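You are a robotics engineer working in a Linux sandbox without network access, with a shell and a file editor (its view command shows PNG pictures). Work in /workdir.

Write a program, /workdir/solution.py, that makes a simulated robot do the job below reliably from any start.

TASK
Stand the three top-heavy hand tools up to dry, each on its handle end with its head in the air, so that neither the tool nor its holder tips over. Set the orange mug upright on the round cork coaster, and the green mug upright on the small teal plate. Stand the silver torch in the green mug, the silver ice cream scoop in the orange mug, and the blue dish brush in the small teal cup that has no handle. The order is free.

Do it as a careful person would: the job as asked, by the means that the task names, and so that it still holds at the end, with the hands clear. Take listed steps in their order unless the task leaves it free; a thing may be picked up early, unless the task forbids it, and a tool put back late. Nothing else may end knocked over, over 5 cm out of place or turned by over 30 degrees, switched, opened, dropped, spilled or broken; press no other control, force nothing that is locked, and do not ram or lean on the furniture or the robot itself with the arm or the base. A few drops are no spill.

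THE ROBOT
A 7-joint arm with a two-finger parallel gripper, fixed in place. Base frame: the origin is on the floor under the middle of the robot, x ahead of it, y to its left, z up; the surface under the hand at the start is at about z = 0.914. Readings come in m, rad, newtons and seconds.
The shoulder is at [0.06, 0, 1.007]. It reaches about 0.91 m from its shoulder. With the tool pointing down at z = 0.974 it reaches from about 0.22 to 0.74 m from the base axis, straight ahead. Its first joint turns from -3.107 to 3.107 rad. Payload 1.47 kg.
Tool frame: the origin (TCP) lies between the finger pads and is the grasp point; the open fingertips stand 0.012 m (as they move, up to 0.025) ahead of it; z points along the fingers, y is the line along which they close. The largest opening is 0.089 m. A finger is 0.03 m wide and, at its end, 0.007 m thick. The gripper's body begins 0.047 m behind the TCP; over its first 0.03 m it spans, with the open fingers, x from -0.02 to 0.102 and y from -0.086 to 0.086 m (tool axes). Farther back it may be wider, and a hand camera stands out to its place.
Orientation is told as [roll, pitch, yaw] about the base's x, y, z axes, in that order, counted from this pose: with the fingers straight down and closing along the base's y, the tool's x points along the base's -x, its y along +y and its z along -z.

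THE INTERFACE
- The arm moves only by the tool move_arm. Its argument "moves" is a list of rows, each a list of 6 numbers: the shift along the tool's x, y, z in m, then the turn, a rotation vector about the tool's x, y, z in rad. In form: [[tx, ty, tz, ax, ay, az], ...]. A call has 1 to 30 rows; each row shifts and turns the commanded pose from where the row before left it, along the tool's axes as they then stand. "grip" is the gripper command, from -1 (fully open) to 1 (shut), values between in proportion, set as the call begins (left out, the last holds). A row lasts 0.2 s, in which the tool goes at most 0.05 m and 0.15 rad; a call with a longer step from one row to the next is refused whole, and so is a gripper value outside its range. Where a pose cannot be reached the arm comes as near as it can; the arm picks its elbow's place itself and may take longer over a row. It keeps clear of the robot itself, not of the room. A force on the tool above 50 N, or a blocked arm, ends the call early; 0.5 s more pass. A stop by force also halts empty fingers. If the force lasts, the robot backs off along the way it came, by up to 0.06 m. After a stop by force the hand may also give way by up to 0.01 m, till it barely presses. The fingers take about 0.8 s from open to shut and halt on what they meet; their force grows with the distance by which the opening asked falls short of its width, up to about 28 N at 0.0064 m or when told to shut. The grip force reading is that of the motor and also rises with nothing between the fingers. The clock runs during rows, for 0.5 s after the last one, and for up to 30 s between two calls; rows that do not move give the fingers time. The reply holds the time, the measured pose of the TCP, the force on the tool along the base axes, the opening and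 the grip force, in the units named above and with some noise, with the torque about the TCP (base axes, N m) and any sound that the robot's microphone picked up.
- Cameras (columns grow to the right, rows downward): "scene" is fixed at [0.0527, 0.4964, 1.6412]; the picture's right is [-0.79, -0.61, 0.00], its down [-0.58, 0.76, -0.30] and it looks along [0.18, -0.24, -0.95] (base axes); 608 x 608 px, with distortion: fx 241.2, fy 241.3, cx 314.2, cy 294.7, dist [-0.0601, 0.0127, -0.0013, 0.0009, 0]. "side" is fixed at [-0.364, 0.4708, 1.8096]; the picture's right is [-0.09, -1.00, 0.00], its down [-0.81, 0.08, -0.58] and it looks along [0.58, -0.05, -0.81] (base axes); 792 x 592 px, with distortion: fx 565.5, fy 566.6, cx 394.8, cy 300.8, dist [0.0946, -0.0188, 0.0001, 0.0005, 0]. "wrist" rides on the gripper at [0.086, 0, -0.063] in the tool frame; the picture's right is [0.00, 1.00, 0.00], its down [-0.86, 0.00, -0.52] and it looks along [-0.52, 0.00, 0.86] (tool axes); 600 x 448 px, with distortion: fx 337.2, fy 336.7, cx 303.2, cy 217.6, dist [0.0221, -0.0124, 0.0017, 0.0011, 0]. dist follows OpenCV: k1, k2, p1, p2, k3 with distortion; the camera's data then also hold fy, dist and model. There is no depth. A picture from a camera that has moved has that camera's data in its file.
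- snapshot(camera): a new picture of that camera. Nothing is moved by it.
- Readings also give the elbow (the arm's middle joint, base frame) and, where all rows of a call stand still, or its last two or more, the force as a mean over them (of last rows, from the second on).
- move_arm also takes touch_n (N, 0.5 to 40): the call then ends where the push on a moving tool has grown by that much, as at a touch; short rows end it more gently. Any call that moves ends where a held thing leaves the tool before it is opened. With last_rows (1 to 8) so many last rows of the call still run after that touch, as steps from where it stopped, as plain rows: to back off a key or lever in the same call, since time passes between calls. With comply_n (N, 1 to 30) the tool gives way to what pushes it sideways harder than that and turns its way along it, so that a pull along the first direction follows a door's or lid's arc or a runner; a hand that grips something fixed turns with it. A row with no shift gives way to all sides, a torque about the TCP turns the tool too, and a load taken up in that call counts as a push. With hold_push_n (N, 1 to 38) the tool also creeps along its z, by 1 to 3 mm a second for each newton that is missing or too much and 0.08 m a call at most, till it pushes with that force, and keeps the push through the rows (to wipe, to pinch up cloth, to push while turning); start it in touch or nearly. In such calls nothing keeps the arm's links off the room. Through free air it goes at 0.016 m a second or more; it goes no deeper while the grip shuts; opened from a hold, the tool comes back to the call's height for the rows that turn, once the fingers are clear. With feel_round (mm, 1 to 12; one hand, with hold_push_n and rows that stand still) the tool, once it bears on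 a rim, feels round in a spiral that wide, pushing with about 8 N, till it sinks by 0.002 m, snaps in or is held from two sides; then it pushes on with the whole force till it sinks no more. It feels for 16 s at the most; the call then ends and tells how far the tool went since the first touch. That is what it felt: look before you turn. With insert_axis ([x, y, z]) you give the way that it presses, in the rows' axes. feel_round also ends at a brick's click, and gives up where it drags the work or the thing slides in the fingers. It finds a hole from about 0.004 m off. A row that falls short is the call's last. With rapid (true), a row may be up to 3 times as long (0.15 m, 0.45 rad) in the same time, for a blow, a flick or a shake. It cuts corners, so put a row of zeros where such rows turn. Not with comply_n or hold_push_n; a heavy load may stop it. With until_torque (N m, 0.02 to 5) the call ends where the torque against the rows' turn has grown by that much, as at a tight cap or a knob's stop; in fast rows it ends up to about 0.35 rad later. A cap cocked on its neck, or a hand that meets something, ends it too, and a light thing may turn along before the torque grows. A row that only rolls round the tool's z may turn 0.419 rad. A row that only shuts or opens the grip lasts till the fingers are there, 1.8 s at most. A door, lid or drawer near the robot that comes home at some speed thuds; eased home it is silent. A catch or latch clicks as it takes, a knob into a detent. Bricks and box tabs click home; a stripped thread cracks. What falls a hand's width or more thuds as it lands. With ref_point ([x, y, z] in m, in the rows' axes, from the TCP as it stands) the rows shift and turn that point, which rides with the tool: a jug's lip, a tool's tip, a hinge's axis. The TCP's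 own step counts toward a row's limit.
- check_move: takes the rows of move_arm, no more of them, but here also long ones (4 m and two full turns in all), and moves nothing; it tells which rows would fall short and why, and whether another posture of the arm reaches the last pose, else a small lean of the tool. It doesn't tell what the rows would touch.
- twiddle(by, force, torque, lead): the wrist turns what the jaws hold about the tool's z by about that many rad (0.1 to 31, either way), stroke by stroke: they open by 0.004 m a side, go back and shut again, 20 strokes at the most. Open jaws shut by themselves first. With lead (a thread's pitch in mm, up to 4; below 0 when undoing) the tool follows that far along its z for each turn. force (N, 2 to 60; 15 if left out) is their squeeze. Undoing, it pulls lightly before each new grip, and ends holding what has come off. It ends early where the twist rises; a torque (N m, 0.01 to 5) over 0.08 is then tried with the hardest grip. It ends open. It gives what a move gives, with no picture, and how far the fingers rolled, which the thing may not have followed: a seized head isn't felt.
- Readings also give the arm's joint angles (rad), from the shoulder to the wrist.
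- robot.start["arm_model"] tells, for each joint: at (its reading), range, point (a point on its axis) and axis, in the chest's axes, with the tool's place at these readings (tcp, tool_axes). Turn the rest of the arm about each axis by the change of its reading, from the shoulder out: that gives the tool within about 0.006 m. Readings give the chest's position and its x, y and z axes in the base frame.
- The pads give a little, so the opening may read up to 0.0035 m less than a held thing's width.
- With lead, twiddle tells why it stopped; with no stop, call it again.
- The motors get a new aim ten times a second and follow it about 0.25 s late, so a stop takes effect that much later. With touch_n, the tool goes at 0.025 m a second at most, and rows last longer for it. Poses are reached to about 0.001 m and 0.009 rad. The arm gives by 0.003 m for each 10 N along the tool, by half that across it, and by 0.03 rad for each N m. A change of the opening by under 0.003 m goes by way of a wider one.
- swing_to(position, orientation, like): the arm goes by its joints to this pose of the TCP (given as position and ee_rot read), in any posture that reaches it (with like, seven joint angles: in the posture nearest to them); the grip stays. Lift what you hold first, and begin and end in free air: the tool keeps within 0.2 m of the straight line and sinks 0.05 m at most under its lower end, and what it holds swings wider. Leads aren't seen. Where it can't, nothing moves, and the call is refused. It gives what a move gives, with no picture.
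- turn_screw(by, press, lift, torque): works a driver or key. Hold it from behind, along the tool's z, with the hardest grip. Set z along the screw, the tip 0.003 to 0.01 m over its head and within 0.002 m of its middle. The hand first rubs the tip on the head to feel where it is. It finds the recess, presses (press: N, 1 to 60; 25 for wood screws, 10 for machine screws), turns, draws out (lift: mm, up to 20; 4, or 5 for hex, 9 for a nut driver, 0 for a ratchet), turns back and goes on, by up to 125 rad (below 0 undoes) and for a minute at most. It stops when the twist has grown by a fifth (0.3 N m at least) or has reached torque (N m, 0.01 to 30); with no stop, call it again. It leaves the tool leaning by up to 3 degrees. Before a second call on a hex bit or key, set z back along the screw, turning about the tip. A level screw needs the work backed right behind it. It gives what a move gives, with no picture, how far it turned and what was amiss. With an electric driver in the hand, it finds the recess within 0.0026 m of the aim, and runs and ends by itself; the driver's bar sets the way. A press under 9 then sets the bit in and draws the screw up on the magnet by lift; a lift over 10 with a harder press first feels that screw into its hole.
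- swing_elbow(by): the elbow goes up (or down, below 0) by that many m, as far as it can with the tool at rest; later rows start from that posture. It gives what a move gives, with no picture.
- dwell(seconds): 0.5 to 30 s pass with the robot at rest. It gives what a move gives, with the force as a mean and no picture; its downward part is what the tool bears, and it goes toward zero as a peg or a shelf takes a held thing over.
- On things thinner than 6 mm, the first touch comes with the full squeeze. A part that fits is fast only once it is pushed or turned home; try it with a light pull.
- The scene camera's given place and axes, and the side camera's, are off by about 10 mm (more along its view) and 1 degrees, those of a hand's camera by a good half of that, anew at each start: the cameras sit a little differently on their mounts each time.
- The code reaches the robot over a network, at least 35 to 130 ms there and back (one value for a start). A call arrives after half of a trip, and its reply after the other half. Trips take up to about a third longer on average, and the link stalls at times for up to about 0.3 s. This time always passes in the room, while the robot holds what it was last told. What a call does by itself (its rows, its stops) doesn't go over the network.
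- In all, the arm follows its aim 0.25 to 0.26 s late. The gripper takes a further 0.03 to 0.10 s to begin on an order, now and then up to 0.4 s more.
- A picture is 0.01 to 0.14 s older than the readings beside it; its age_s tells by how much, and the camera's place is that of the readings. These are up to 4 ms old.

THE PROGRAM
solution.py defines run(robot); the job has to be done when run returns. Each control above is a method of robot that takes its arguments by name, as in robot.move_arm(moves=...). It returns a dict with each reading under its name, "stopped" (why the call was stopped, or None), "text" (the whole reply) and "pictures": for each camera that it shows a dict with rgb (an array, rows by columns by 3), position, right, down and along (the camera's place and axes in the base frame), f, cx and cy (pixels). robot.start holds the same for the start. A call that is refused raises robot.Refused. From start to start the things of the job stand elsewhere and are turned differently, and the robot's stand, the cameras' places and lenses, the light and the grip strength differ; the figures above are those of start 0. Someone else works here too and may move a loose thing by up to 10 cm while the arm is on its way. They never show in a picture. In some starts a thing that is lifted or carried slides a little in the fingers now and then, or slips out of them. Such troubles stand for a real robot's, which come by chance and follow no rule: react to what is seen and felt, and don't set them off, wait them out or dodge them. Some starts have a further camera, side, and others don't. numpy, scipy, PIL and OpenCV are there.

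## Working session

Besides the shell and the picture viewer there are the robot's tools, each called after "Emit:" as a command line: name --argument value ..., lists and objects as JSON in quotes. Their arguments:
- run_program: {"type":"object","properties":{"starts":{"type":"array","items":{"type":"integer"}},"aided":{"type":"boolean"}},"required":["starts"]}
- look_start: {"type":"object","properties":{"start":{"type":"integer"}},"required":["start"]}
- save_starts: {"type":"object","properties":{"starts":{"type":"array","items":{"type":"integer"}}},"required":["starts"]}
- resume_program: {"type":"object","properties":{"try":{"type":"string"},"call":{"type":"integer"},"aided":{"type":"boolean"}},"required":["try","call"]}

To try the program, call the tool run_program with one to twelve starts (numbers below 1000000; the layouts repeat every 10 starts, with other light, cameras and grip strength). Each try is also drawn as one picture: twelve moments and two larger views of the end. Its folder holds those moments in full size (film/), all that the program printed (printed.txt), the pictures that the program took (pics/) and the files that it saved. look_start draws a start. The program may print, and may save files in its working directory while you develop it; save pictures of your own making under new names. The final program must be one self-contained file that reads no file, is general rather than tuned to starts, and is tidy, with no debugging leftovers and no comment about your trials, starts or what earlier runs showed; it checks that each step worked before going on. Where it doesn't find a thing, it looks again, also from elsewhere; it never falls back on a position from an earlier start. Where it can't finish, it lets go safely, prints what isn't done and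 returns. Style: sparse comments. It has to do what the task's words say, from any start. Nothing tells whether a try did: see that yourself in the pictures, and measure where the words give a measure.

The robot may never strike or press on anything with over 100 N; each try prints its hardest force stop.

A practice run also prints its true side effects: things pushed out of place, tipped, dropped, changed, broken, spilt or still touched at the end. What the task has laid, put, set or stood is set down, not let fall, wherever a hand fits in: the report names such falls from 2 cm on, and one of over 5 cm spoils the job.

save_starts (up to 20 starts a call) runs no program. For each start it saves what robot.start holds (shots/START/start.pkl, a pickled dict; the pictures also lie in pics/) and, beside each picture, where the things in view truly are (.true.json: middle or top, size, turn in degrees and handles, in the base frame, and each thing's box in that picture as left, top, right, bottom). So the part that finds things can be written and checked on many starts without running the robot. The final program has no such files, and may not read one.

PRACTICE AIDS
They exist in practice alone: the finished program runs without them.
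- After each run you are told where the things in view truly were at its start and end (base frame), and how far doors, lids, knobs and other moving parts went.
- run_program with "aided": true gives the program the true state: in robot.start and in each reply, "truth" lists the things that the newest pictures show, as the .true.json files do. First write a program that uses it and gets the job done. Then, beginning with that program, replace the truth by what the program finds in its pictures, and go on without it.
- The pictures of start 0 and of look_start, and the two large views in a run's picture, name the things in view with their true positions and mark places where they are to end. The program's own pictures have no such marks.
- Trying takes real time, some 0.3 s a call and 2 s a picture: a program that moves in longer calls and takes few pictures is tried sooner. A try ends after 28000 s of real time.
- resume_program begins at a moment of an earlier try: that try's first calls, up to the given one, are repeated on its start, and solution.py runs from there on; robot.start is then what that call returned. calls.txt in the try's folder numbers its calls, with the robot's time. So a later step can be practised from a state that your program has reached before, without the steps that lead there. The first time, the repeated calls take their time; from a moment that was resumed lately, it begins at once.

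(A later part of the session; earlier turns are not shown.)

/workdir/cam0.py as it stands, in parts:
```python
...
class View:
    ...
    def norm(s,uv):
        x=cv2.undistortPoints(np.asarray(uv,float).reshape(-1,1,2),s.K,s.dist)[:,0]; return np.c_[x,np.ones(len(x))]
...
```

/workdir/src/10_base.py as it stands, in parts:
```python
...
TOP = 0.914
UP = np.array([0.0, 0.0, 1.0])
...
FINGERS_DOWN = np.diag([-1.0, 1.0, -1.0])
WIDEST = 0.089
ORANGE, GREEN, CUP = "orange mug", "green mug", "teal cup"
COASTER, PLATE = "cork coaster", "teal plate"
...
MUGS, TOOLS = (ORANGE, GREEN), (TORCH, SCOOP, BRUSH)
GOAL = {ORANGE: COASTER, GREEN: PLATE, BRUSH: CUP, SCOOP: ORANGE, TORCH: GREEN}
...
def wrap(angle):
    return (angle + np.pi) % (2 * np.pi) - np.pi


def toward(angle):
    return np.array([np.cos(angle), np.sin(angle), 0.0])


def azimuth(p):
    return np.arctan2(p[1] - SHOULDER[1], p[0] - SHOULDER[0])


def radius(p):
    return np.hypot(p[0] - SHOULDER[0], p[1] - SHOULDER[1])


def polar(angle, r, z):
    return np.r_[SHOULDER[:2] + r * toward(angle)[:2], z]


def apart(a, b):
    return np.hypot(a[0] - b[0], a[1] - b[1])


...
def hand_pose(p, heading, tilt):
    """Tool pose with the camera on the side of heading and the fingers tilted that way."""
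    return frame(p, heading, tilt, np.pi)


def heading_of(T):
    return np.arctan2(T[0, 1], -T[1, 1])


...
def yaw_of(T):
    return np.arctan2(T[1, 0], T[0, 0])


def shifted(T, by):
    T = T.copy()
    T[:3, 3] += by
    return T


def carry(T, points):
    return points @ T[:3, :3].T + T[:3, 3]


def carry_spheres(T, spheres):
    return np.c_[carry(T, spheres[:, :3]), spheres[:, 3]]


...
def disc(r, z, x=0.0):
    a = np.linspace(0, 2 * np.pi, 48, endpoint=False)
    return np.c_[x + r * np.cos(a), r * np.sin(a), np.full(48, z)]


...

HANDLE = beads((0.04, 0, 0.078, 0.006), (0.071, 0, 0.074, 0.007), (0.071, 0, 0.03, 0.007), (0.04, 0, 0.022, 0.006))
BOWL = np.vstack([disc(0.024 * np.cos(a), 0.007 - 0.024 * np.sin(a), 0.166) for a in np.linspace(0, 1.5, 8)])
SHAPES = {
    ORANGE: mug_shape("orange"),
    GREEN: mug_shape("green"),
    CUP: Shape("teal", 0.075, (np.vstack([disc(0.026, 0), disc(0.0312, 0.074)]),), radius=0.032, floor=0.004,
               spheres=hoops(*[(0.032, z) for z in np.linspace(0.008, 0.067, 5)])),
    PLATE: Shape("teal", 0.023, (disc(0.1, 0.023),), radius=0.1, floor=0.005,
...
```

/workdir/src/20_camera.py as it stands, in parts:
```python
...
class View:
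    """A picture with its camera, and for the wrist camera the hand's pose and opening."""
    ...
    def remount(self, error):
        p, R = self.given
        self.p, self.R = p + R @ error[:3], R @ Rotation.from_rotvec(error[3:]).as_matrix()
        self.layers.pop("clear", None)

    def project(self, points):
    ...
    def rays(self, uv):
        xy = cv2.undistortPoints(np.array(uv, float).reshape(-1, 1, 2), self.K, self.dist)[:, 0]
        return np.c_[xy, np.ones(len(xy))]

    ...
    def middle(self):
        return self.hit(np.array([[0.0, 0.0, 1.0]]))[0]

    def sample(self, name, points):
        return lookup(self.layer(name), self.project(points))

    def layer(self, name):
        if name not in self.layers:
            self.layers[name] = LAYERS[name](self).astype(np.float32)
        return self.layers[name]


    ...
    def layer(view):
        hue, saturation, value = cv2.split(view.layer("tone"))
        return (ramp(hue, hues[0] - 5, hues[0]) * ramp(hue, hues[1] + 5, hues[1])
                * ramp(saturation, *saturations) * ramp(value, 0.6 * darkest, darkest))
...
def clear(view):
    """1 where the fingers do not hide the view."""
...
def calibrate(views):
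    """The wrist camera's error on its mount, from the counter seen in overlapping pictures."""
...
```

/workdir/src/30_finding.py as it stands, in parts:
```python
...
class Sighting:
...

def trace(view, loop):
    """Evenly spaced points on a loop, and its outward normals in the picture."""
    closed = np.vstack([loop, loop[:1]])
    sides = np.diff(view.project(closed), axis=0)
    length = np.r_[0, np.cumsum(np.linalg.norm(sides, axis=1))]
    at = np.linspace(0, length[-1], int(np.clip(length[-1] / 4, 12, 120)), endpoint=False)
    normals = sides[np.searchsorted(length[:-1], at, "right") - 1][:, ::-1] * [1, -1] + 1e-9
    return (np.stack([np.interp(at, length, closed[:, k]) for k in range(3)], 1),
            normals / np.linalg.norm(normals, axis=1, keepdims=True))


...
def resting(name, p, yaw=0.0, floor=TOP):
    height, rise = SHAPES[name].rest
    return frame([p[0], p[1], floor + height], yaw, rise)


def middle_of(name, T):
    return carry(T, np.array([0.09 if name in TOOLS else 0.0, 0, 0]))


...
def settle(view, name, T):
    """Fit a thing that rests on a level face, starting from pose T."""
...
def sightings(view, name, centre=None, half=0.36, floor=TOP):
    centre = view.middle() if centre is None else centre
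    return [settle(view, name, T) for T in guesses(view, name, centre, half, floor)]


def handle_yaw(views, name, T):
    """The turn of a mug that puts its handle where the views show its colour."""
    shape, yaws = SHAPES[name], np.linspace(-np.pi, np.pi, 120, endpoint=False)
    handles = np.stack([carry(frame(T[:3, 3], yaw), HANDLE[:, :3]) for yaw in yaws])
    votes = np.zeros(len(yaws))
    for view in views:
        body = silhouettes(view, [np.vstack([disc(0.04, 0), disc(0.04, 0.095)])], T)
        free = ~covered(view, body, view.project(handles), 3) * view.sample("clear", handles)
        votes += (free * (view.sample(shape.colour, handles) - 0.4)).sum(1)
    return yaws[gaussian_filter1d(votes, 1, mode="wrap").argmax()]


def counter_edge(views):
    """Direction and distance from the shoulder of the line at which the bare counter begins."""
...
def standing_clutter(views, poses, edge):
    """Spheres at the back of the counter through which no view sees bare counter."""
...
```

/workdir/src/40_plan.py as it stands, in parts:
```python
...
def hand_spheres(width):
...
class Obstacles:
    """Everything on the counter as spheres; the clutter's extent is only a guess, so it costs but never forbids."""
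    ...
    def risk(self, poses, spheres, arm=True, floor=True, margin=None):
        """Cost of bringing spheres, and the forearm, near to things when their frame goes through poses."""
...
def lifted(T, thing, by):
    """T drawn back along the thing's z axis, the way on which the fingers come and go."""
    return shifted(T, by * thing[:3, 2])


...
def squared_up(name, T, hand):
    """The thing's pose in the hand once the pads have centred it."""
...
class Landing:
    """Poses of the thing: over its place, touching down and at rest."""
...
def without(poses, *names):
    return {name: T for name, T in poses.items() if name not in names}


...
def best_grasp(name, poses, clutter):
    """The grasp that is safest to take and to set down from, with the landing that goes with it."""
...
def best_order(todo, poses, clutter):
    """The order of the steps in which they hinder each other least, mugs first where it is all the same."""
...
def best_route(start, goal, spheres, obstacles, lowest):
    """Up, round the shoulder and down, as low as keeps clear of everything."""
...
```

View /workdir/v/a.png

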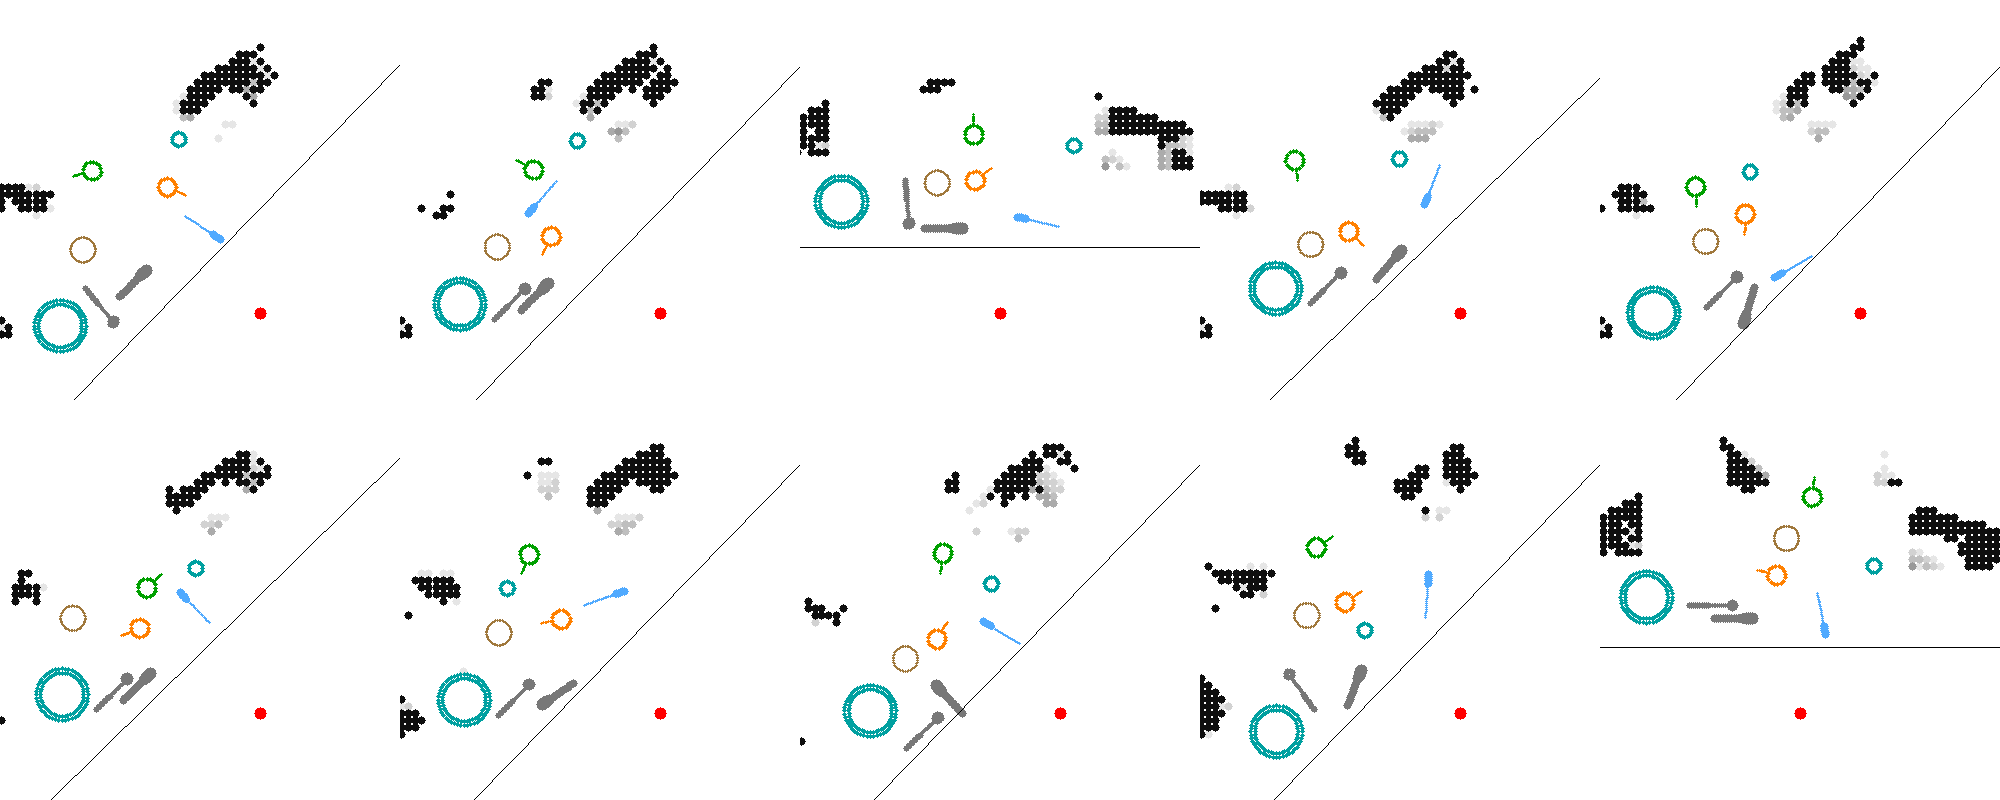

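```bash
cd /workdir; cat > src/50_arm.py <<'EOF'


# ---------------------------------------------------------------- the arm

class Trouble(Exception):
    """A step did not go as planned."""


def distance(a, b):
    """How far apart two poses are, in m and in rad."""
    return np.linalg.norm((a - b)[:3, 3]), Rotation.from_matrix(a[:3, :3].T @ b[:3, :3]).magnitude()


class Arm:
    def __init__(self, robot):
        self.robot = robot
        self.read(robot.start)

    def read(self, reply):
        self.hand = np.eye(4)
        self.hand[:3, :3] = Rotation.from_euler("xyz", reply["ee_rot"]).as_matrix() @ FINGERS_DOWN
        self.hand[:3, 3] = reply["position"]
        self.width = reply["gripper_width"]
        return reply.get("stopped")

    def glide(self, poses, pace=0.04, **options):
        """Pass through the poses; returns why the arm was stopped, if it was."""
        rows, here = [], self.hand
        for pose in poses:
            step = np.linalg.inv(here) @ pose
            shift, turn = step[:3, 3], Rotation.from_matrix(step[:3, :3]).as_rotvec()
            n = int(max(np.linalg.norm(shift) / pace, np.linalg.norm(turn) / (3.3 * pace))) + 1
            rows += [np.r_[Rotation.from_rotvec(-turn * i / n).apply(shift / n), turn / n].tolist() for i in range(n)]
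            here = pose
        rows.append([0.0] * 6)
        for i in range(0, len(rows), 30):
            if stop := self.read(self.robot.move_arm(moves=rows[i:i + 30], **options)):
                return stop
        return None

    def go(self, poses, pace=0.04):
        if stop := self.glide(poses, pace):
            raise Trouble(stop)
        off, turned = distance(self.hand, poses[-1])
        if off > 0.015 or turned > 0.08:
            raise Trouble("the arm fell short of its pose")

    def feel(self, poses, force):
        """Move slowly till a touch; returns whether there was one."""
        return bool(self.glide(poses, touch_n=force))

    def open_to(self, width):
        self.read(self.robot.move_arm(moves=[[0.0] * 6], grip=float(np.clip(1 - 2 * width / WIDEST, -1, 1))))

    def unfold(self):
        """Take up a posture with the elbow high and the camera on the far side of the hand."""
        angle = float(azimuth(self.hand[:3, 3]))
        self.read(self.robot.swing_to(position=polar(angle, 0.34, 1.23).tolist(),
                                      orientation=[0, 0.6, float(wrap(angle - np.pi))],
                                      like=[angle, -0.5, 0, 2, 0, 1.2, 0]))
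EOF
cat > src/60_job.py <<'EOF'


# ---------------------------------------------------------------- the job

LIKELY, SURE = 0.5, 0.75
ON_MAT = {ORANGE: 0.011, GREEN: 0.018}


def overview(p):
    """A hand pose from which the camera has p a little above the middle of its picture."""
    tilt = np.clip(0.54 + 1.3 * (radius(p) - 0.5), 0.15, 1.0)
    hand = hand_pose(np.zeros(3), azimuth(p), tilt)
    return shifted(hand, np.r_[p[:2], TOP + 0.03] - carry(hand, np.array([-0.08, 0, 0.26])))


class Job:
    def __init__(self, robot):
        self.robot, self.arm = robot, Arm(robot)
        self.mount = np.zeros(6)
        self.poses, self.standing = {}, set()
        self.clutter, self.edge = np.zeros((0, 4)), None
        self.held = self.grip = self.view = None

    # ---- seeing

    def look(self):
        picture = self.robot.snapshot(camera="wrist")["pictures"]["wrist"]
        self.view = View(picture, self.arm.hand, self.arm.width)
        self.view.remount(self.mount)
        if self.held:
            self.view.hide(self.held, self.arm.hand @ self.grip)
        return self.view

    def floor_for(self, name, p):
        mat = GOAL[name] if name in MUGS else None
        if mat in self.poses and apart(p, self.poses[mat][:3, 3]) < 0.45 * SHAPES[mat].radius + 0.01:
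            return TOP + SHAPES[mat].floor
        return TOP

    def spot(self, views, name):
        """The best sighting of a thing in the views, tried first where it was."""
        found, old = [], self.poses.get(name)
        for view in views:
            if old is not None:
                found.append((settle(view, name, old), view))
                if found[-1][0].merit > SURE:
                    continue
            found += [(sighting, view) for sighting in sightings(view, name)]
        if not found:
            return Sighting(np.eye(4), 0, 0)
        best, view = max(found, key=lambda f: f[0].merit - 0.2 * apart(f[1].p, middle_of(name, f[0].pose)))
        if name in MUGS and best.merit > LIKELY:
            rim = view.rays(view.project(carry(best.pose, SHAPES[name].height * UP)))
            floor = self.floor_for(name, best.pose[:3, 3])
            T = resting(name, view.hit(rim, floor + SHAPES[name].height)[0], 0, floor)
            best.pose = resting(name, T[:3, 3], handle_yaw(views, name, T), floor)
        return best

    def take_in(self, view, wanted):
        """Update the things that the view shows; returns whether the wanted one is among them."""
        found = False
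        for name in [wanted] + [n for n in self.poses if n != wanted]:
            if name == self.held or name in self.standing:
                continue
            if name != wanted and apart(middle_of(name, self.poses[name]), view.middle()) > 0.35:
                continue
            sighting = self.spot([view], name)
            if sighting.merit > (LIKELY if name == wanted else SURE):
                self.poses[name] = sighting.pose
                found |= name == wanted
        return found

    def survey(self, skew=0.0):
        """Look over the whole counter and place everything that is not standing in a holder."""
        views = []

        def visit(*stops):
            for angle, r, turn, tilt in stops:
                self.travel(hand_pose(polar(angle, r, 1.23), angle + turn, tilt))
                views.append(self.look())

        self.arm.open_to(0)
        if self.edge is None:
            start = azimuth(self.arm.hand[:3, 3])
            visit((start - 0.3, 0.36, 0.5, 0.45), (start + 0.3, 0.36, -0.5, 0.45))
            self.mount = calibrate(views)
            self.edge = counter_edge(views)
        done = [azimuth(view.hand[:3, 3]) for view in views]
        near = [a for a in self.edge[0] + skew + np.array([-0.85, -0.3, 0.3, 0.85])
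                if all(abs(a - b) > 0.2 for b in done)]
        visit(*[(a, 0.36, 0.4 * (-1) ** i, 0.45) for i, a in enumerate(near)])
        visit(*[(self.edge[0] + skew + a, 0.53, 0, 0.8) for a in (0.8, 0.25, -0.35)])
        if done:
            self.mount = calibrate(views)
            self.edge = counter_edge(views)
        found = set()
        for name in (COASTER, PLATE, CUP) + MUGS + TOOLS:
            if name not in self.standing and (sighting := self.spot(views, name)).merit > LIKELY:
                self.poses[name] = sighting.pose
                found.add(name)
        if done:
            self.clutter = standing_clutter(views, self.poses, self.edge)
        return found

    def viewpoints(self, name, base):
        """Poses near base from which the thing can be seen, best first."""
        heading, spheres, obstacles = heading_of(base), self.spheres(), self.obstacles()
        shape = SHAPES[name]
        marks = carry(self.poses[name], shape.spheres[:, :3] if name in TOOLS else disc(shape.radius + 0.01, shape.height))
        options = []
        for back, aside, up in itertools.product((0, 0.06, 0.12, 0.18), (0, 0.06, -0.06, 0.12, -0.12), (0, 0.04, 0.09)):
            hand = shifted(base, aside * toward(heading + np.pi / 2) - back * toward(heading) + up * UP)
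            shown = self.view.sample("clear", carry(self.view.hand @ np.linalg.inv(hand), marks)[None]).mean()
            options.append((12 * (1 - shown) + 4 * (back + abs(aside)) + 10 * up
                            + obstacles.risk([hand], spheres, margin=0.035), hand))
        return [hand for cost, hand in sorted(options, key=lambda option: option[0]) if cost < NEVER]

    def seek(self, name, base, tries):
        """Look for a thing about where it was, from several places if need be."""
        tried = []
        for hand in self.viewpoints(name, base):
            if len(tried) < tries and all(distance(hand, other)[0] > 0.11 for other in tried):
                tried.append(hand)
                self.travel(hand)
                if self.take_in(self.look(), name):
                    return True
        return False

    def find(self, name):
        if name in self.poses and self.seek(name, overview(middle_of(name, self.poses[name])), 2):
            return
        if name not in self.survey(np.random.uniform(-0.25, 0.25)):
            raise Trouble(f"the {name} is not to be seen")

    # ---- moving

    def spheres(self):
        spheres = hand_spheres(round(self.arm.width, 3))
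        if self.held:
            spheres = np.vstack([spheres, carry_spheres(self.grip, SHAPES[self.held].spheres)])
        return spheres

    def obstacles(self):
        return Obstacles(without(self.poses, self.held), self.clutter)

    def travel(self, goal):
        lowest = 0 if self.held else TOP + 0.15
        cost, poses = best_route(self.arm.hand, goal, self.spheres(), self.obstacles(), lowest)
        if cost >= NEVER:
            raise Trouble("there is no free way")
        self.arm.go(poses, 0.03 if self.held else 0.045)

    # ---- handling

    def approach(self, name):
        """Come to hover over the thing; returns the grasp as seen from there."""
        for _ in range(4):
            grasp, _ = best_grasp(name, self.poses, self.clutter)
            if grasp.cost >= NEVER:
                raise Trouble(f"there is no room to take the {name}")
            before = dict(self.poses)
            self.arm.open_to(grasp.opening)
            self.travel(lifted(grasp.hand, before[name], HANDLING[name].hover))
            if not self.take_in(self.look(), name):
                self.find(name)
            elif all(apart(middle_of(n, T), middle_of(n, self.poses[n])) < 0.012 for n, T in before.items()):
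                if name in MUGS:
                    self.poses[name][:3, :3] = before[name][:3, :3]
                if distance(before[name], self.poses[name])[1] < 0.1:
                    return replace(grasp, hand=self.poses[name] @ np.linalg.inv(before[name]) @ grasp.hand)
        raise Trouble(f"the {name} is not where it seemed")

    def holding(self, name):
        return 0.3 * HANDLING[name].width < self.arm.width < HANDLING[name].width + 0.008

    def pick(self, name, grasp):
        T = self.poses[name]
        self.arm.go([lifted(grasp.hand, T, HANDLING[name].hover - 0.01), lifted(grasp.hand, T, 0.055)], 0.03)
        self.arm.feel([grasp.hand], 4)
        if distance(self.arm.hand, grasp.hand)[0] > 0.007:
            raise Trouble(f"the fingers met something on their way to the {name}")
        self.arm.open_to(0)
        if not self.holding(name):
            self.arm.open_to(grasp.opening)
            raise Trouble(f"the fingers missed the {name}")
        self.held, self.grip, self.opening = name, squared_up(name, T, self.arm.hand), grasp.opening
        self.look()
        self.arm.go([shifted(self.arm.hand, 0.04 * UP)], 0.015)
        self.look()

    def hand_for(self, T):
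        return T @ np.linalg.inv(self.grip)

    def best_landing(self):
        end = best_landing(self.held, self.grip, self.opening, self.poses, self.clutter)
        if end.cost >= NEVER:
            raise Trouble(f"there is no room to set the {self.held} down")
        return end

    def deliver(self, name):
        goal = GOAL[name]
        for _ in range(3):
            if not self.seek(goal, self.hand_for(self.best_landing().over), 4):
                raise Trouble(f"the {goal} is not to be seen")
            end = self.best_landing()
            self.travel(self.hand_for(end.over))
            self.look()
            if self.set_down(end):
                return
        raise Trouble(f"the {name} does not go down to its place")

    def set_down(self, end):
        """Lower the held thing till it bears, and let go if that is at the right height."""
        over, down = self.hand_for(end.over), self.hand_for(end.down)
        self.arm.go([over], 0.02)
        touched = self.arm.feel([down, shifted(down, -0.012 * UP)], 2.5)
        high = self.arm.hand[2, 3] - down[2, 3]
        self.note("touch", touched, round(high, 4))
        if not self.holding(self.held):
            raise Trouble(f"the {self.held} slipped out")
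        if not touched or abs(high) > 0.011:
            self.arm.go([over], 0.02)
            return False
        rest = shifted(end.rest, high * UP)
        if distance(end.down, end.rest)[1] > 0.01:
            self.arm.feel([self.hand_for(rest)], 2.5)
        self.look()
        name, self.held = self.held, None
        self.arm.open_to(self.opening)
        self.poses[name] = end.rest
        self.arm.go([lifted(self.arm.hand, end.rest, 0.07)], 0.02)
        return True

    def transfer(self, name):
        self.find(name)
        self.pick(name, self.approach(name))
        self.deliver(name)
        if name in TOOLS:
            self.standing.add(name)
            self.look()
        self.find(GOAL[name] if name in TOOLS else name)

    def recover(self):
        if self.held and self.holding(self.held):
            T = self.poses[self.held]
            self.travel(self.hand_for(shifted(T, 0.04 * UP)))
            self.set_down(Landing(shifted(T, 0.04 * UP), T, T, 0))
        self.held = None
        self.arm.glide([shifted(self.arm.hand, max(TOP + 0.16 - self.arm.hand[2, 3], 0.03) * UP)], 0.02)
        self.look()

    def done(self, name):
        if name in TOOLS:
            return name in self.standing
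        return (name in self.poses and GOAL[name] in self.poses
                and apart(self.poses[name][:3, 3], self.poses[GOAL[name]][:3, 3]) < ON_MAT[name])

    def note(self, *words):
        pass

    def work(self):
        self.arm.unfold()
        self.survey()
        for _ in range(12):
            todo = [name for name in GOAL if not self.done(name)]
            if not todo:
                break
            try:
                for name in SHAPES:
                    if name not in self.poses:
                        self.find(name)
                self.transfer(best_order(todo, self.poses, self.clutter)[0])
            except Trouble as trouble:
                print(f"Trying again: {trouble}")
                self.recover()
        for name in GOAL:
            if not self.done(name):
                print(f"Not done: the {name} is not at its place, the {GOAL[name]}.")


def run(robot):
    Job(robot).work()
EOF
python - <<'EOF'
s=open('/workdir/src/30_finding.py').read()
s=s.replace('''def trace(view, loop):''','''def hide(view, name, T):
    """Mark the part of the view that this thing takes up as not clear."""
    shape = SHAPES[name]
    for part in shape.parts or (MUG_BODY, HANDLE[:, :3]):
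        hull = cv2.convexHull(view.project(carry(T, part)).astype(np.int32))
        cv2.fillConvexPoly(view.layer("clear"), hull, 0)
        cv2.polylines(view.layer("clear"), [hull], True, 0, 24)


def trace(view, loop):''').replace("[np.vstack([disc(0.04, 0), disc(0.04, 0.095)])]","[MUG_BODY]")
open('/workdir/src/30_finding.py','w').write(s)
s=open('/workdir/src/10_base.py').read()
s=s.replace("HANDLE = beads","MUG_BODY = np.vstack([disc(0.04, 0), disc(0.04, 0.095)])\nHANDLE = beads")
open('/workdir/src/10_base.py','w').write(s)
s=open('/workdir/src/60_job.py').read()
s=s.replace("self.view.hide(self.held,","hide(self.view, self.held,")
open('/workdir/src/60_job.py','w').write(s)
EOF
cat > hooks.py <<'EOF'


# ---------------------------------------------------------------- development log (not in the final program)
import pickle, sys, time, traceback
np.set_printoptions(precision=3, suppress=True, linewidth=200)
_F = open("log.txt", "w")
_LOG = []
def _P(*a): print(*a, file=_F, flush=True)
def _stack():
    return ">".join(f.name for f in traceback.extract_stack()[:-2] if hasattr(Job, f.name) and f.name not in ("work", "look"))
class _Spy:
    def __init__(s, robot):
        s.r, s.start, s.Refused, s.last, s.n, s.job = robot, robot.start, robot.Refused, robot.start, 0, None
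    def __getattr__(s, name):
        def call(**k):
            s.n += 1
            r = getattr(s.r, name)(**k)
            if name == "snapshot":
                j = s.job
                _LOG.append(dict(tag=_stack(), cam=k["camera"], pic=r["pictures"][k["camera"]], truth=r.get("truth"), n=s.n,
                                 last={a: b for a, b in s.last.items() if a not in ("pictures",)},
                                 poses={a: b.copy() for a, b in j.poses.items()}, held=j.held, grip=j.grip, mount=j.mount, standing=set(j.standing)))
                _P(s.n, "pic", len(_LOG) - 1, _stack())
            elif "position" in r:
                s.last = r
                _P(s.n, r["clock"], name, _stack(), len(k.get("moves", ())), {a: round(b, 2) for a, b in k.items() if a in ("grip", "touch_n")}, r["position"], "w", r["gripper_width"], "F", r["contact_force"],
                   "el", r["elbow"][2], "J", [round(a, 1) for a in r["joint angles"]], *(["STOP", r["stopped"]] if r["stopped"] else []),
                   *[f"!! {a}: {b}" for a, b in r.items() if "reach" in a or "sound" in a or "heard" in a or "micro" in a])
            return r
        return call
Job.note = lambda self, *w: _P("NOTE", *w)
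_spot = Job.spot
def _spot2(self, views, name):
    s = _spot(self, views, name)
    if s.merit > 0.3: _P("   spot", name, f"{s.match:.2f} {s.seen:.2f}", middle_of(name, s.pose), f"{np.degrees(yaw_of(s.pose)):.0f}")
    return s
Job.spot = _spot2
_init = Trouble.__init__
def _tinit(self, *a):
    _P("TROUBLE", *a, _stack()); Exception.__init__(self, *a)
Trouble.__init__ = _tinit
def run(robot):
    spy = _Spy(robot); t = time.time()
    try:
        spy.job = Job(spy); spy.job.work()
    except Exception:
        _P(traceback.format_exc()); print(traceback.format_exc()[-500:])
    finally:
        _P("END", time.time() - t, spy.job.mount, spy.job.edge, {a: b[:3, 3] for a, b in spy.job.poses.items()})
        pickle.dump(_LOG, open("log.pkl", "wb"))
EOF
cat > mk.sh <<'EOF'
#!/bin/bash
cd /workdir; if [ "$1" = final ]; then cat src/*.py > solution.py; else cat src/*.py hooks.py > solution.py; fi; python -c "import ast;ast.parse(open('solution.py').read())"; wc -l solution.py
EOF
chmod +x mk.sh; ./mk.sh; df -h /workdir | tail -1
```

```text
1297 solution.py
/dev/vda        252G  1.9G   80G   3% /
```

Emit:
run_program --starts '[1]' --aided true

```text
start 1: the program ran to its end; ended at 306 s after 162 calls; force stops 0; side effects: none; picture: runs/005_start1/film.png
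truly, at the start (base frame, m): mug middle [0.317, 0.397, 0.962], turned 154.0 degrees; cork coaster middle [0.296, 0.581, 0.917], turned 144.0 degrees; mug middle [0.581, 0.467, 0.962], turned 60.0 degrees; side plate middle [0.092, 0.714, 0.926], turned -45.0 degrees; torch middle [0.12, 0.446, 0.936], turned -45.0 degrees; mug top [0.572, 0.451, 0.92], turned 60.0 degrees; dish brush middle [0.47, 0.423, 0.928], turned 139.0 degrees; brush cup top [0.675, 0.295, 0.918], turned -154.0 degrees; ice cream scoop middle [0.097, 0.532, 0.927], turned -45.0 degrees; mug top [0.334, 0.389, 0.92], turned 154.0 degrees; dishwasher start button middle [0.285, 0.155, 0.842], slid to -0.0 (shut 0.0, open 0.002); dishwasher power button middle [0.25, 0.191, 0.842], slid to -0.0 (shut 0.0, open 0.002)
truly, at the end (base frame, m): mug middle [0.281, 0.585, 0.968], turned 167.0 degrees; cork coaster middle [0.296, 0.581, 0.917], turned 144.0 degrees; mug middle [0.09, 0.735, 0.967], turned 101.0 degrees; side plate middle [0.092, 0.714, 0.926], turned -45.0 degrees; torch middle [0.093, 0.73, 1.007], turned 87.0 degrees; mug top [0.093, 0.717, 0.925], turned 101.0 degrees; dish brush middle [0.695, 0.305, 0.996], turned 25.0 degrees; brush cup top [0.675, 0.295, 0.918], turned -154.0 degrees; ice cream scoop middle [0.308, 0.603, 1.007], turned 66.0 degrees; mug top [0.299, 0.581, 0.927], turned 167.0 degrees; stacking cup middle [0.465, 0.784, 1.202], turned -97.0 degrees; stacking cup middle [0.465, 0.784, 1.14], turned -94.0 degrees; stacking cup middle [0.465, 0.784, 1.079], turned -97.0 degrees; stacking cup middle [0.464, 0.784, 1.018], turned -101.0 degrees; cup rack middle [0.466, 0.799, 1.078], turned -95.0 degrees; stacking cup middle [0.465, 0.784, 0.956], turned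 -95.0 degrees
truly, parts that move: dishwasher start button slides from 0 (shut) to 2 (open) mm: -0 at the start, -0 to -0 on the way, -0 at the end; dishwasher power button slides from 0 (shut) to 2 (open) mm: -0 at the start, -0 to -0 on the way, -0 at the end; hand soap pump slides from 0 (shut) to 13 (open) mm: -0 at the start, -0 to -0 on the way, -0 at the end; milk frother on button slides from 0 (shut) to 2 (open) mm: -0 at the start, -0 to -0 on the way, -0 at the end; frother whisk turns from 0 (shut) to 360 (open) degrees: -0 at the start, -0 to -0 on the way, -0 at the end; faucet spout turns from -35 (shut) to 75 (open) degrees: 0 at the start, 0 to 0 on the way, 0 at the end
Trying again: stopped in row 1: the held thing left the tool; the commanded pose is now the measured one
Trying again: stopped in row 4: the held thing left the tool; the commanded pose is now the measured one
```

```bash
cd /workdir; grep -v "spot" runs/005_start1/log.txt | cut -c1-200 | grep -n -B3 -A4 "TROUBLE\|NOTE\|END" | cut -c1-190 | head -90; ls runs/005_start1; du -sh runs/005_start1
```

```text
35-35 pic 14 transfer>deliver
36-36 85.7 move_arm transfer>deliver>set_down 2 {} [0.1259, 0.7096, 1.0411] w 0.0107 F [0.6, -0.1, -2.8] el 1.2541 J [1.0, 0.4, 0.6, 1.6, -0.3, 0.5, 0.2]
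37-37 87.9 move_arm transfer>deliver>set_down 3 {'touch_n': 2.5} [0.1255, 0.7095, 1.0101] w 0.0107 F [0.0, -1.1, -3.1] el 1.2494 J [1.0, 0.5, 0.5, 1.7, -0.4, 0.4, 0.2] STOP stopped in row 2:
38:NOTE touch True 0.0045
39-38 pic 15 transfer>deliver>set_down
40-39 89.1 move_arm transfer>deliver>set_down 1 {'grip': 0.21} [0.1259, 0.7096, 1.0102] w 0.0345 F [-0.5, -1.0, 0.1] el 1.2531 J [1.0, 0.4, 0.5, 1.7, -0.4, 0.4, 0.2]
41-40 90.7 move_arm transfer>deliver>set_down 5 {} [0.1275, 0.7078, 1.0804] w 0.0345 F [0.4, -0.2, 0.2] el 1.2609 J [1.0, 0.4, 0.6, 1.6, -0.3, 0.5, 0.1]
42-41 93.0 move_arm transfer>find>seek>travel 8 {} [0.0834, 0.5785, 1.1829] w 0.0345 F [0.0, 0.2, 0.3] el 1.3039 J [0.8, -0.2, 0.6, 2.0, 0.3, 0.5, -0.2]
--
58-57 pic 22 transfer>deliver
59-58 119.9 move_arm transfer>deliver>set_down 2 {} [0.3296, 0.5639, 1.0426] w 0.0114 F [-0.6, 0.2, -2.6] el 1.2919 J [0.5, 0.1, 0.7, 2.0, -0.0, 0.3, -0.1]
60-59 122.2 move_arm transfer>deliver>set_down 3 {'touch_n': 2.5} [0.3276, 0.5632, 1.0092] w 0.0114 F [1.0, 0.5, -2.5] el 1.2902 J [0.5, 0.1, 0.6, 2.1, -0.1, 0.2, -0.0] STOP stopped in row 2
61:NOTE touch True 0.0019
62-60 pic 23 transfer>deliver>set_down
63-61 123.4 move_arm transfer>deliver>set_down 1 {'grip': 0.21} [0.3284, 0.5637, 1.0089] w 0.0348 F [0.6, 0.9, 0.0] el 1.2927 J [0.5, 0.1, 0.6, 2.1, -0.1, 0.2, -0.0]
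64-62 125.0 move_arm transfer>deliver>set_down 5 {} [0.3283, 0.5631, 1.0769] w 0.0348 F [0.0, 0.3, 0.0] el 1.2968 J [0.5, 0.1, 0.7, 2.0, 0.0, 0.4, -0.1]
65-63 127.0 move_arm transfer>find>seek>travel 7 {} [0.254, 0.481, 1.1939] w 0.0348 F [-0.8, 0.1, -0.2] el 1.2947 J [0.5, -0.4, 0.5, 2.0, 0.4, 0.8, -0.3]
--
76-74 146.6 move_arm transfer>pick 4 {} [0.4315, 0.4571, 0.9854] w 0.0001 F [-0.5, 0.8, -0.9] el 1.2535 J [0.6, 0.4, 0.4, 1.4, -0.3, 1.3, -1.3]
77-75 pic 28 transfer>pick
78-76 147.5 move_arm transfer>deliver>seek>travel 25 {} [0.4319, 0.4568, 0.9853] w 0.0001 F [0.9, 0.4, 0.5] el 1.2535 J [0.6, 0.4, 0.4, 1.4, -0.3, 1.3, -1.3] STOP stopped in row 1: the held 
79:TROUBLE stopped in row 1: the held thing left the tool; the commanded pose is now the measured one transfer>deliver>seek>travel
80-77 149.4 move_arm recover 6 {} [0.4316, 0.4573, 1.074] w 0.0001 F [0.6, 0.5, 0.2] el 1.2477 J [0.7, 0.5, 0.4, 1.2, -0.3, 1.6, -1.4]
81-78 pic 29 recover
82-79 155.3 move_arm transfer>find>seek>travel 21 {} [0.3995, 0.3564, 1.1992] w 0.0001 F [-0.3, 0.4, 0.2] el 1.2951 J [0.3, -0.4, 0.4, 2.0, 0.3, 0.9, -0.2]
83-80 pic 30 transfer>find>seek
--
96-93 pic 35 transfer>deliver
97-94 180.1 move_arm transfer>deliver>set_down 2 {} [0.7061, 0.3071, 1.1486] w 0.0277 F [-0.4, -0.8, -0.6] el 1.268 J [-0.4, 0.4, 0.9, 1.7, -1.2, 0.1, 0.9]
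98-95 184.8 move_arm transfer>deliver>set_down 5 {'touch_n': 2.5} [0.6813, 0.294, 1.0562] w 0.0277 F [0.1, -0.9, -0.1] el 1.2611 J [-0.4, 0.4, 0.8, 1.8, -2.0, 0.1, 1.8] STOP stopped in row 4
99:NOTE touch True -0.0031
100-96 186.1 move_arm transfer>deliver>set_down 3 {'touch_n': 2.5} [0.6867, 0.2989, 1.0553] w 0.0277 F [-0.6, -0.3, 0.9] el 1.2611 J [-0.3, 0.4, 0.7, 1.8, -1.6, 0.1, 1.4] STOP stopped in row
101-97 pic 36 transfer>deliver>set_down
102-98 187.3 move_arm transfer>deliver>set_down 1 {'grip': -0.12} [0.6874, 0.2979, 1.0553] w 0.0497 F [-0.2, 0.9, 0.1] el 1.263 J [-0.3, 0.4, 0.7, 1.8, -1.6, 0.1, 1.3]
103-99 189.1 move_arm transfer>deliver>set_down 5 {} [0.6305, 0.2704, 1.0868] w 0.0497 F [-0.6, -1.0, 0.6] el 1.2959 J [-0.4, 0.1, 0.7, 2.0, -1.3, -0.1, 1.2]
--
114-110 212.9 move_arm transfer>pick 1 {'grip': 1.0} [0.1604, 0.4034, 0.9445] w 0.0442 F [-1.2, -1.0, 2.3] el 1.2953 J [0.3, -0.3, 0.9, 2.3, 0.5, 1.0, 1.7]
115-111 pic 41 transfer>pick
116-112 215.0 move_arm transfer>pick 4 {} [0.1591, 0.4038, 0.9846] w 0.0 F [0.3, -0.2, 0.3] el 1.2908 J [0.3, -0.4, 0.9, 2.2, 0.5, 1.1, 1.7] STOP stopped in row 4: the held thing left the to
117:TROUBLE stopped in row 4: the held thing left the tool; the commanded pose is now the measured one transfer>pick
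118-113 216.8 move_arm recover 6 {} [0.1601, 0.4033, 1.0749] w 0.0 F [-0.5, 0.2, 0.1] el 1.2894 J [0.3, -0.4, 0.8, 2.0, 0.4, 1.4, 1.8]
119-114 pic 42 recover
120-115 223.6 move_arm transfer>find>seek>travel 28 {} [0.1158, 0.3955, 1.2121] w 0.0 F [-0.6, -0.3, -1.0] el 1.2763 J [0.9, -0.6, 0.3, 2.0, 0.3, 1.3, -0.2]
121-116 pic 43 transfer>find>seek
--
134-129 pic 48 transfer>deliver
135-130 252.5 move_arm transfer>deliver>set_down 2 {} [0.0955, 0.7588, 1.1808] w 0.0436 F [-0.2, 0.0, -2.7] el 1.2498 J [0.9, 0.5, 0.7, 1.5, -0.9, 0.2, 0.6]
136-131 258.1 move_arm transfer>deliver>set_down 5 {'touch_n': 2.5} [0.0952, 0.7311, 1.0709] w 0.0436 F [-0.2, 0.3, -0.2] el 1.2543 J [1.2, 0.4, 0.2, 1.6, -1.5, -0.1, 1.4] STOP stopped in ro
137:NOTE touch True -0.0005
138-132 259.9 move_arm transfer>deliver>set_down 3 {'touch_n': 2.5} [0.0937, 0.7424, 1.0693] w 0.0436 F [-0.1, 0.8, 1.7] el 1.2486 J [1.1, 0.5, 0.4, 1.6, -1.0, 0.1, 0.8] STOP stopped in row 
139-133 pic 49 transfer>deliver>set_down
140-134 261.1 move_arm transfer>deliver>set_down 1 {'grip': -0.47} [0.0942, 0.7422, 1.067] w 0.0657 F [-0.2, -0.4, -0.6] el 1.2486 J [1.1, 0.5, 0.4, 1.7, -1.0, 0.1, 0.8]
141-135 262.7 move_arm transfer>deliver>set_down 5 {} [0.092, 0.6765, 1.0924] w 0.0657 F [-0.3, 0.3, 0.0] el 1.2823 J [0.9, 0.2, 0.6, 1.9, -0.9, -0.0, 0.7]
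--
159-153 pic 57 transfer>deliver
160-154 293.6 move_arm transfer>deliver>set_down 2 {} [0.3121, 0.6125, 1.1631] w 0.0185 F [-0.7, 0.1, -1.6] el 1.2977 J [1.3, 0.1, -0.1, 2.0, 0.0, -0.0, -0.0]
161-155 299.2 move_arm transfer>deliver>set_down 5 {'touch_n': 2.5} [0.3032, 0.5815, 1.0516] w 0.0185 F [0.4, 0.0, -0.1] el 1.2911 J [0.8, 0.1, 0.4, 2.3, 0.1, -0.4, -0.1] STOP stopped in row
162:NOTE touch True -0.0029
163-156 300.7 move_arm transfer>deliver>set_down 3 {'touch_n': 2.5} [0.3023, 0.597, 1.0493] w 0.0185 F [0.0, -0.3, 0.8] el 1.2895 J [1.2, 0.1, 0.1, 2.2, 0.4, -0.2, -0.3] STOP stopped in row 
164-157 pic 58 transfer>deliver>set_down
165-158 302.7 move_arm transfer>deliver>set_down 1 {'grip': 0.1} [0.3005, 0.5981, 1.0492] w 0.0396 F [1.1, 0.0, 0.7] el 1.2914 J [1.2, 0.1, 0.0, 2.2, 0.4, -0.2, -0.3]
166-159 304.5 move_arm transfer>deliver>set_down 5 {} [0.2755, 0.5379, 1.0767] w 0.0396 F [-0.7, -0.2, -0.5] el 1.3041 J [1.2, -0.1, -0.1, 2.4, -0.1, -0.1, 0.1]
167-160 pic 59 transfer
168-161 306.4 move_arm transfer>find>seek>travel 6 {} [0.2581, 0.4822, 1.1938] w 0.0396 F [0.6, -0.3, 0.3] el 1.3015 J [1.3, -0.3, -0.1, 2.0, -0.0, 0.7, 0.0]
169-162 pic 60 transfer>find>seek
170:END 268.6692337989807 [-0.004 -0.003  0.005 -0.     0.004 -0.009] (np.float64(0.7750000000000004), np.float64(0.25)) {'cork coaster': array([0.295, 0.58 , 0.914]), 'teal plate': array([0
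calls.txt
film
film.png
log.pkl
log.txt
pics
printed.txt
solution.py
72M	runs/005_start1
```

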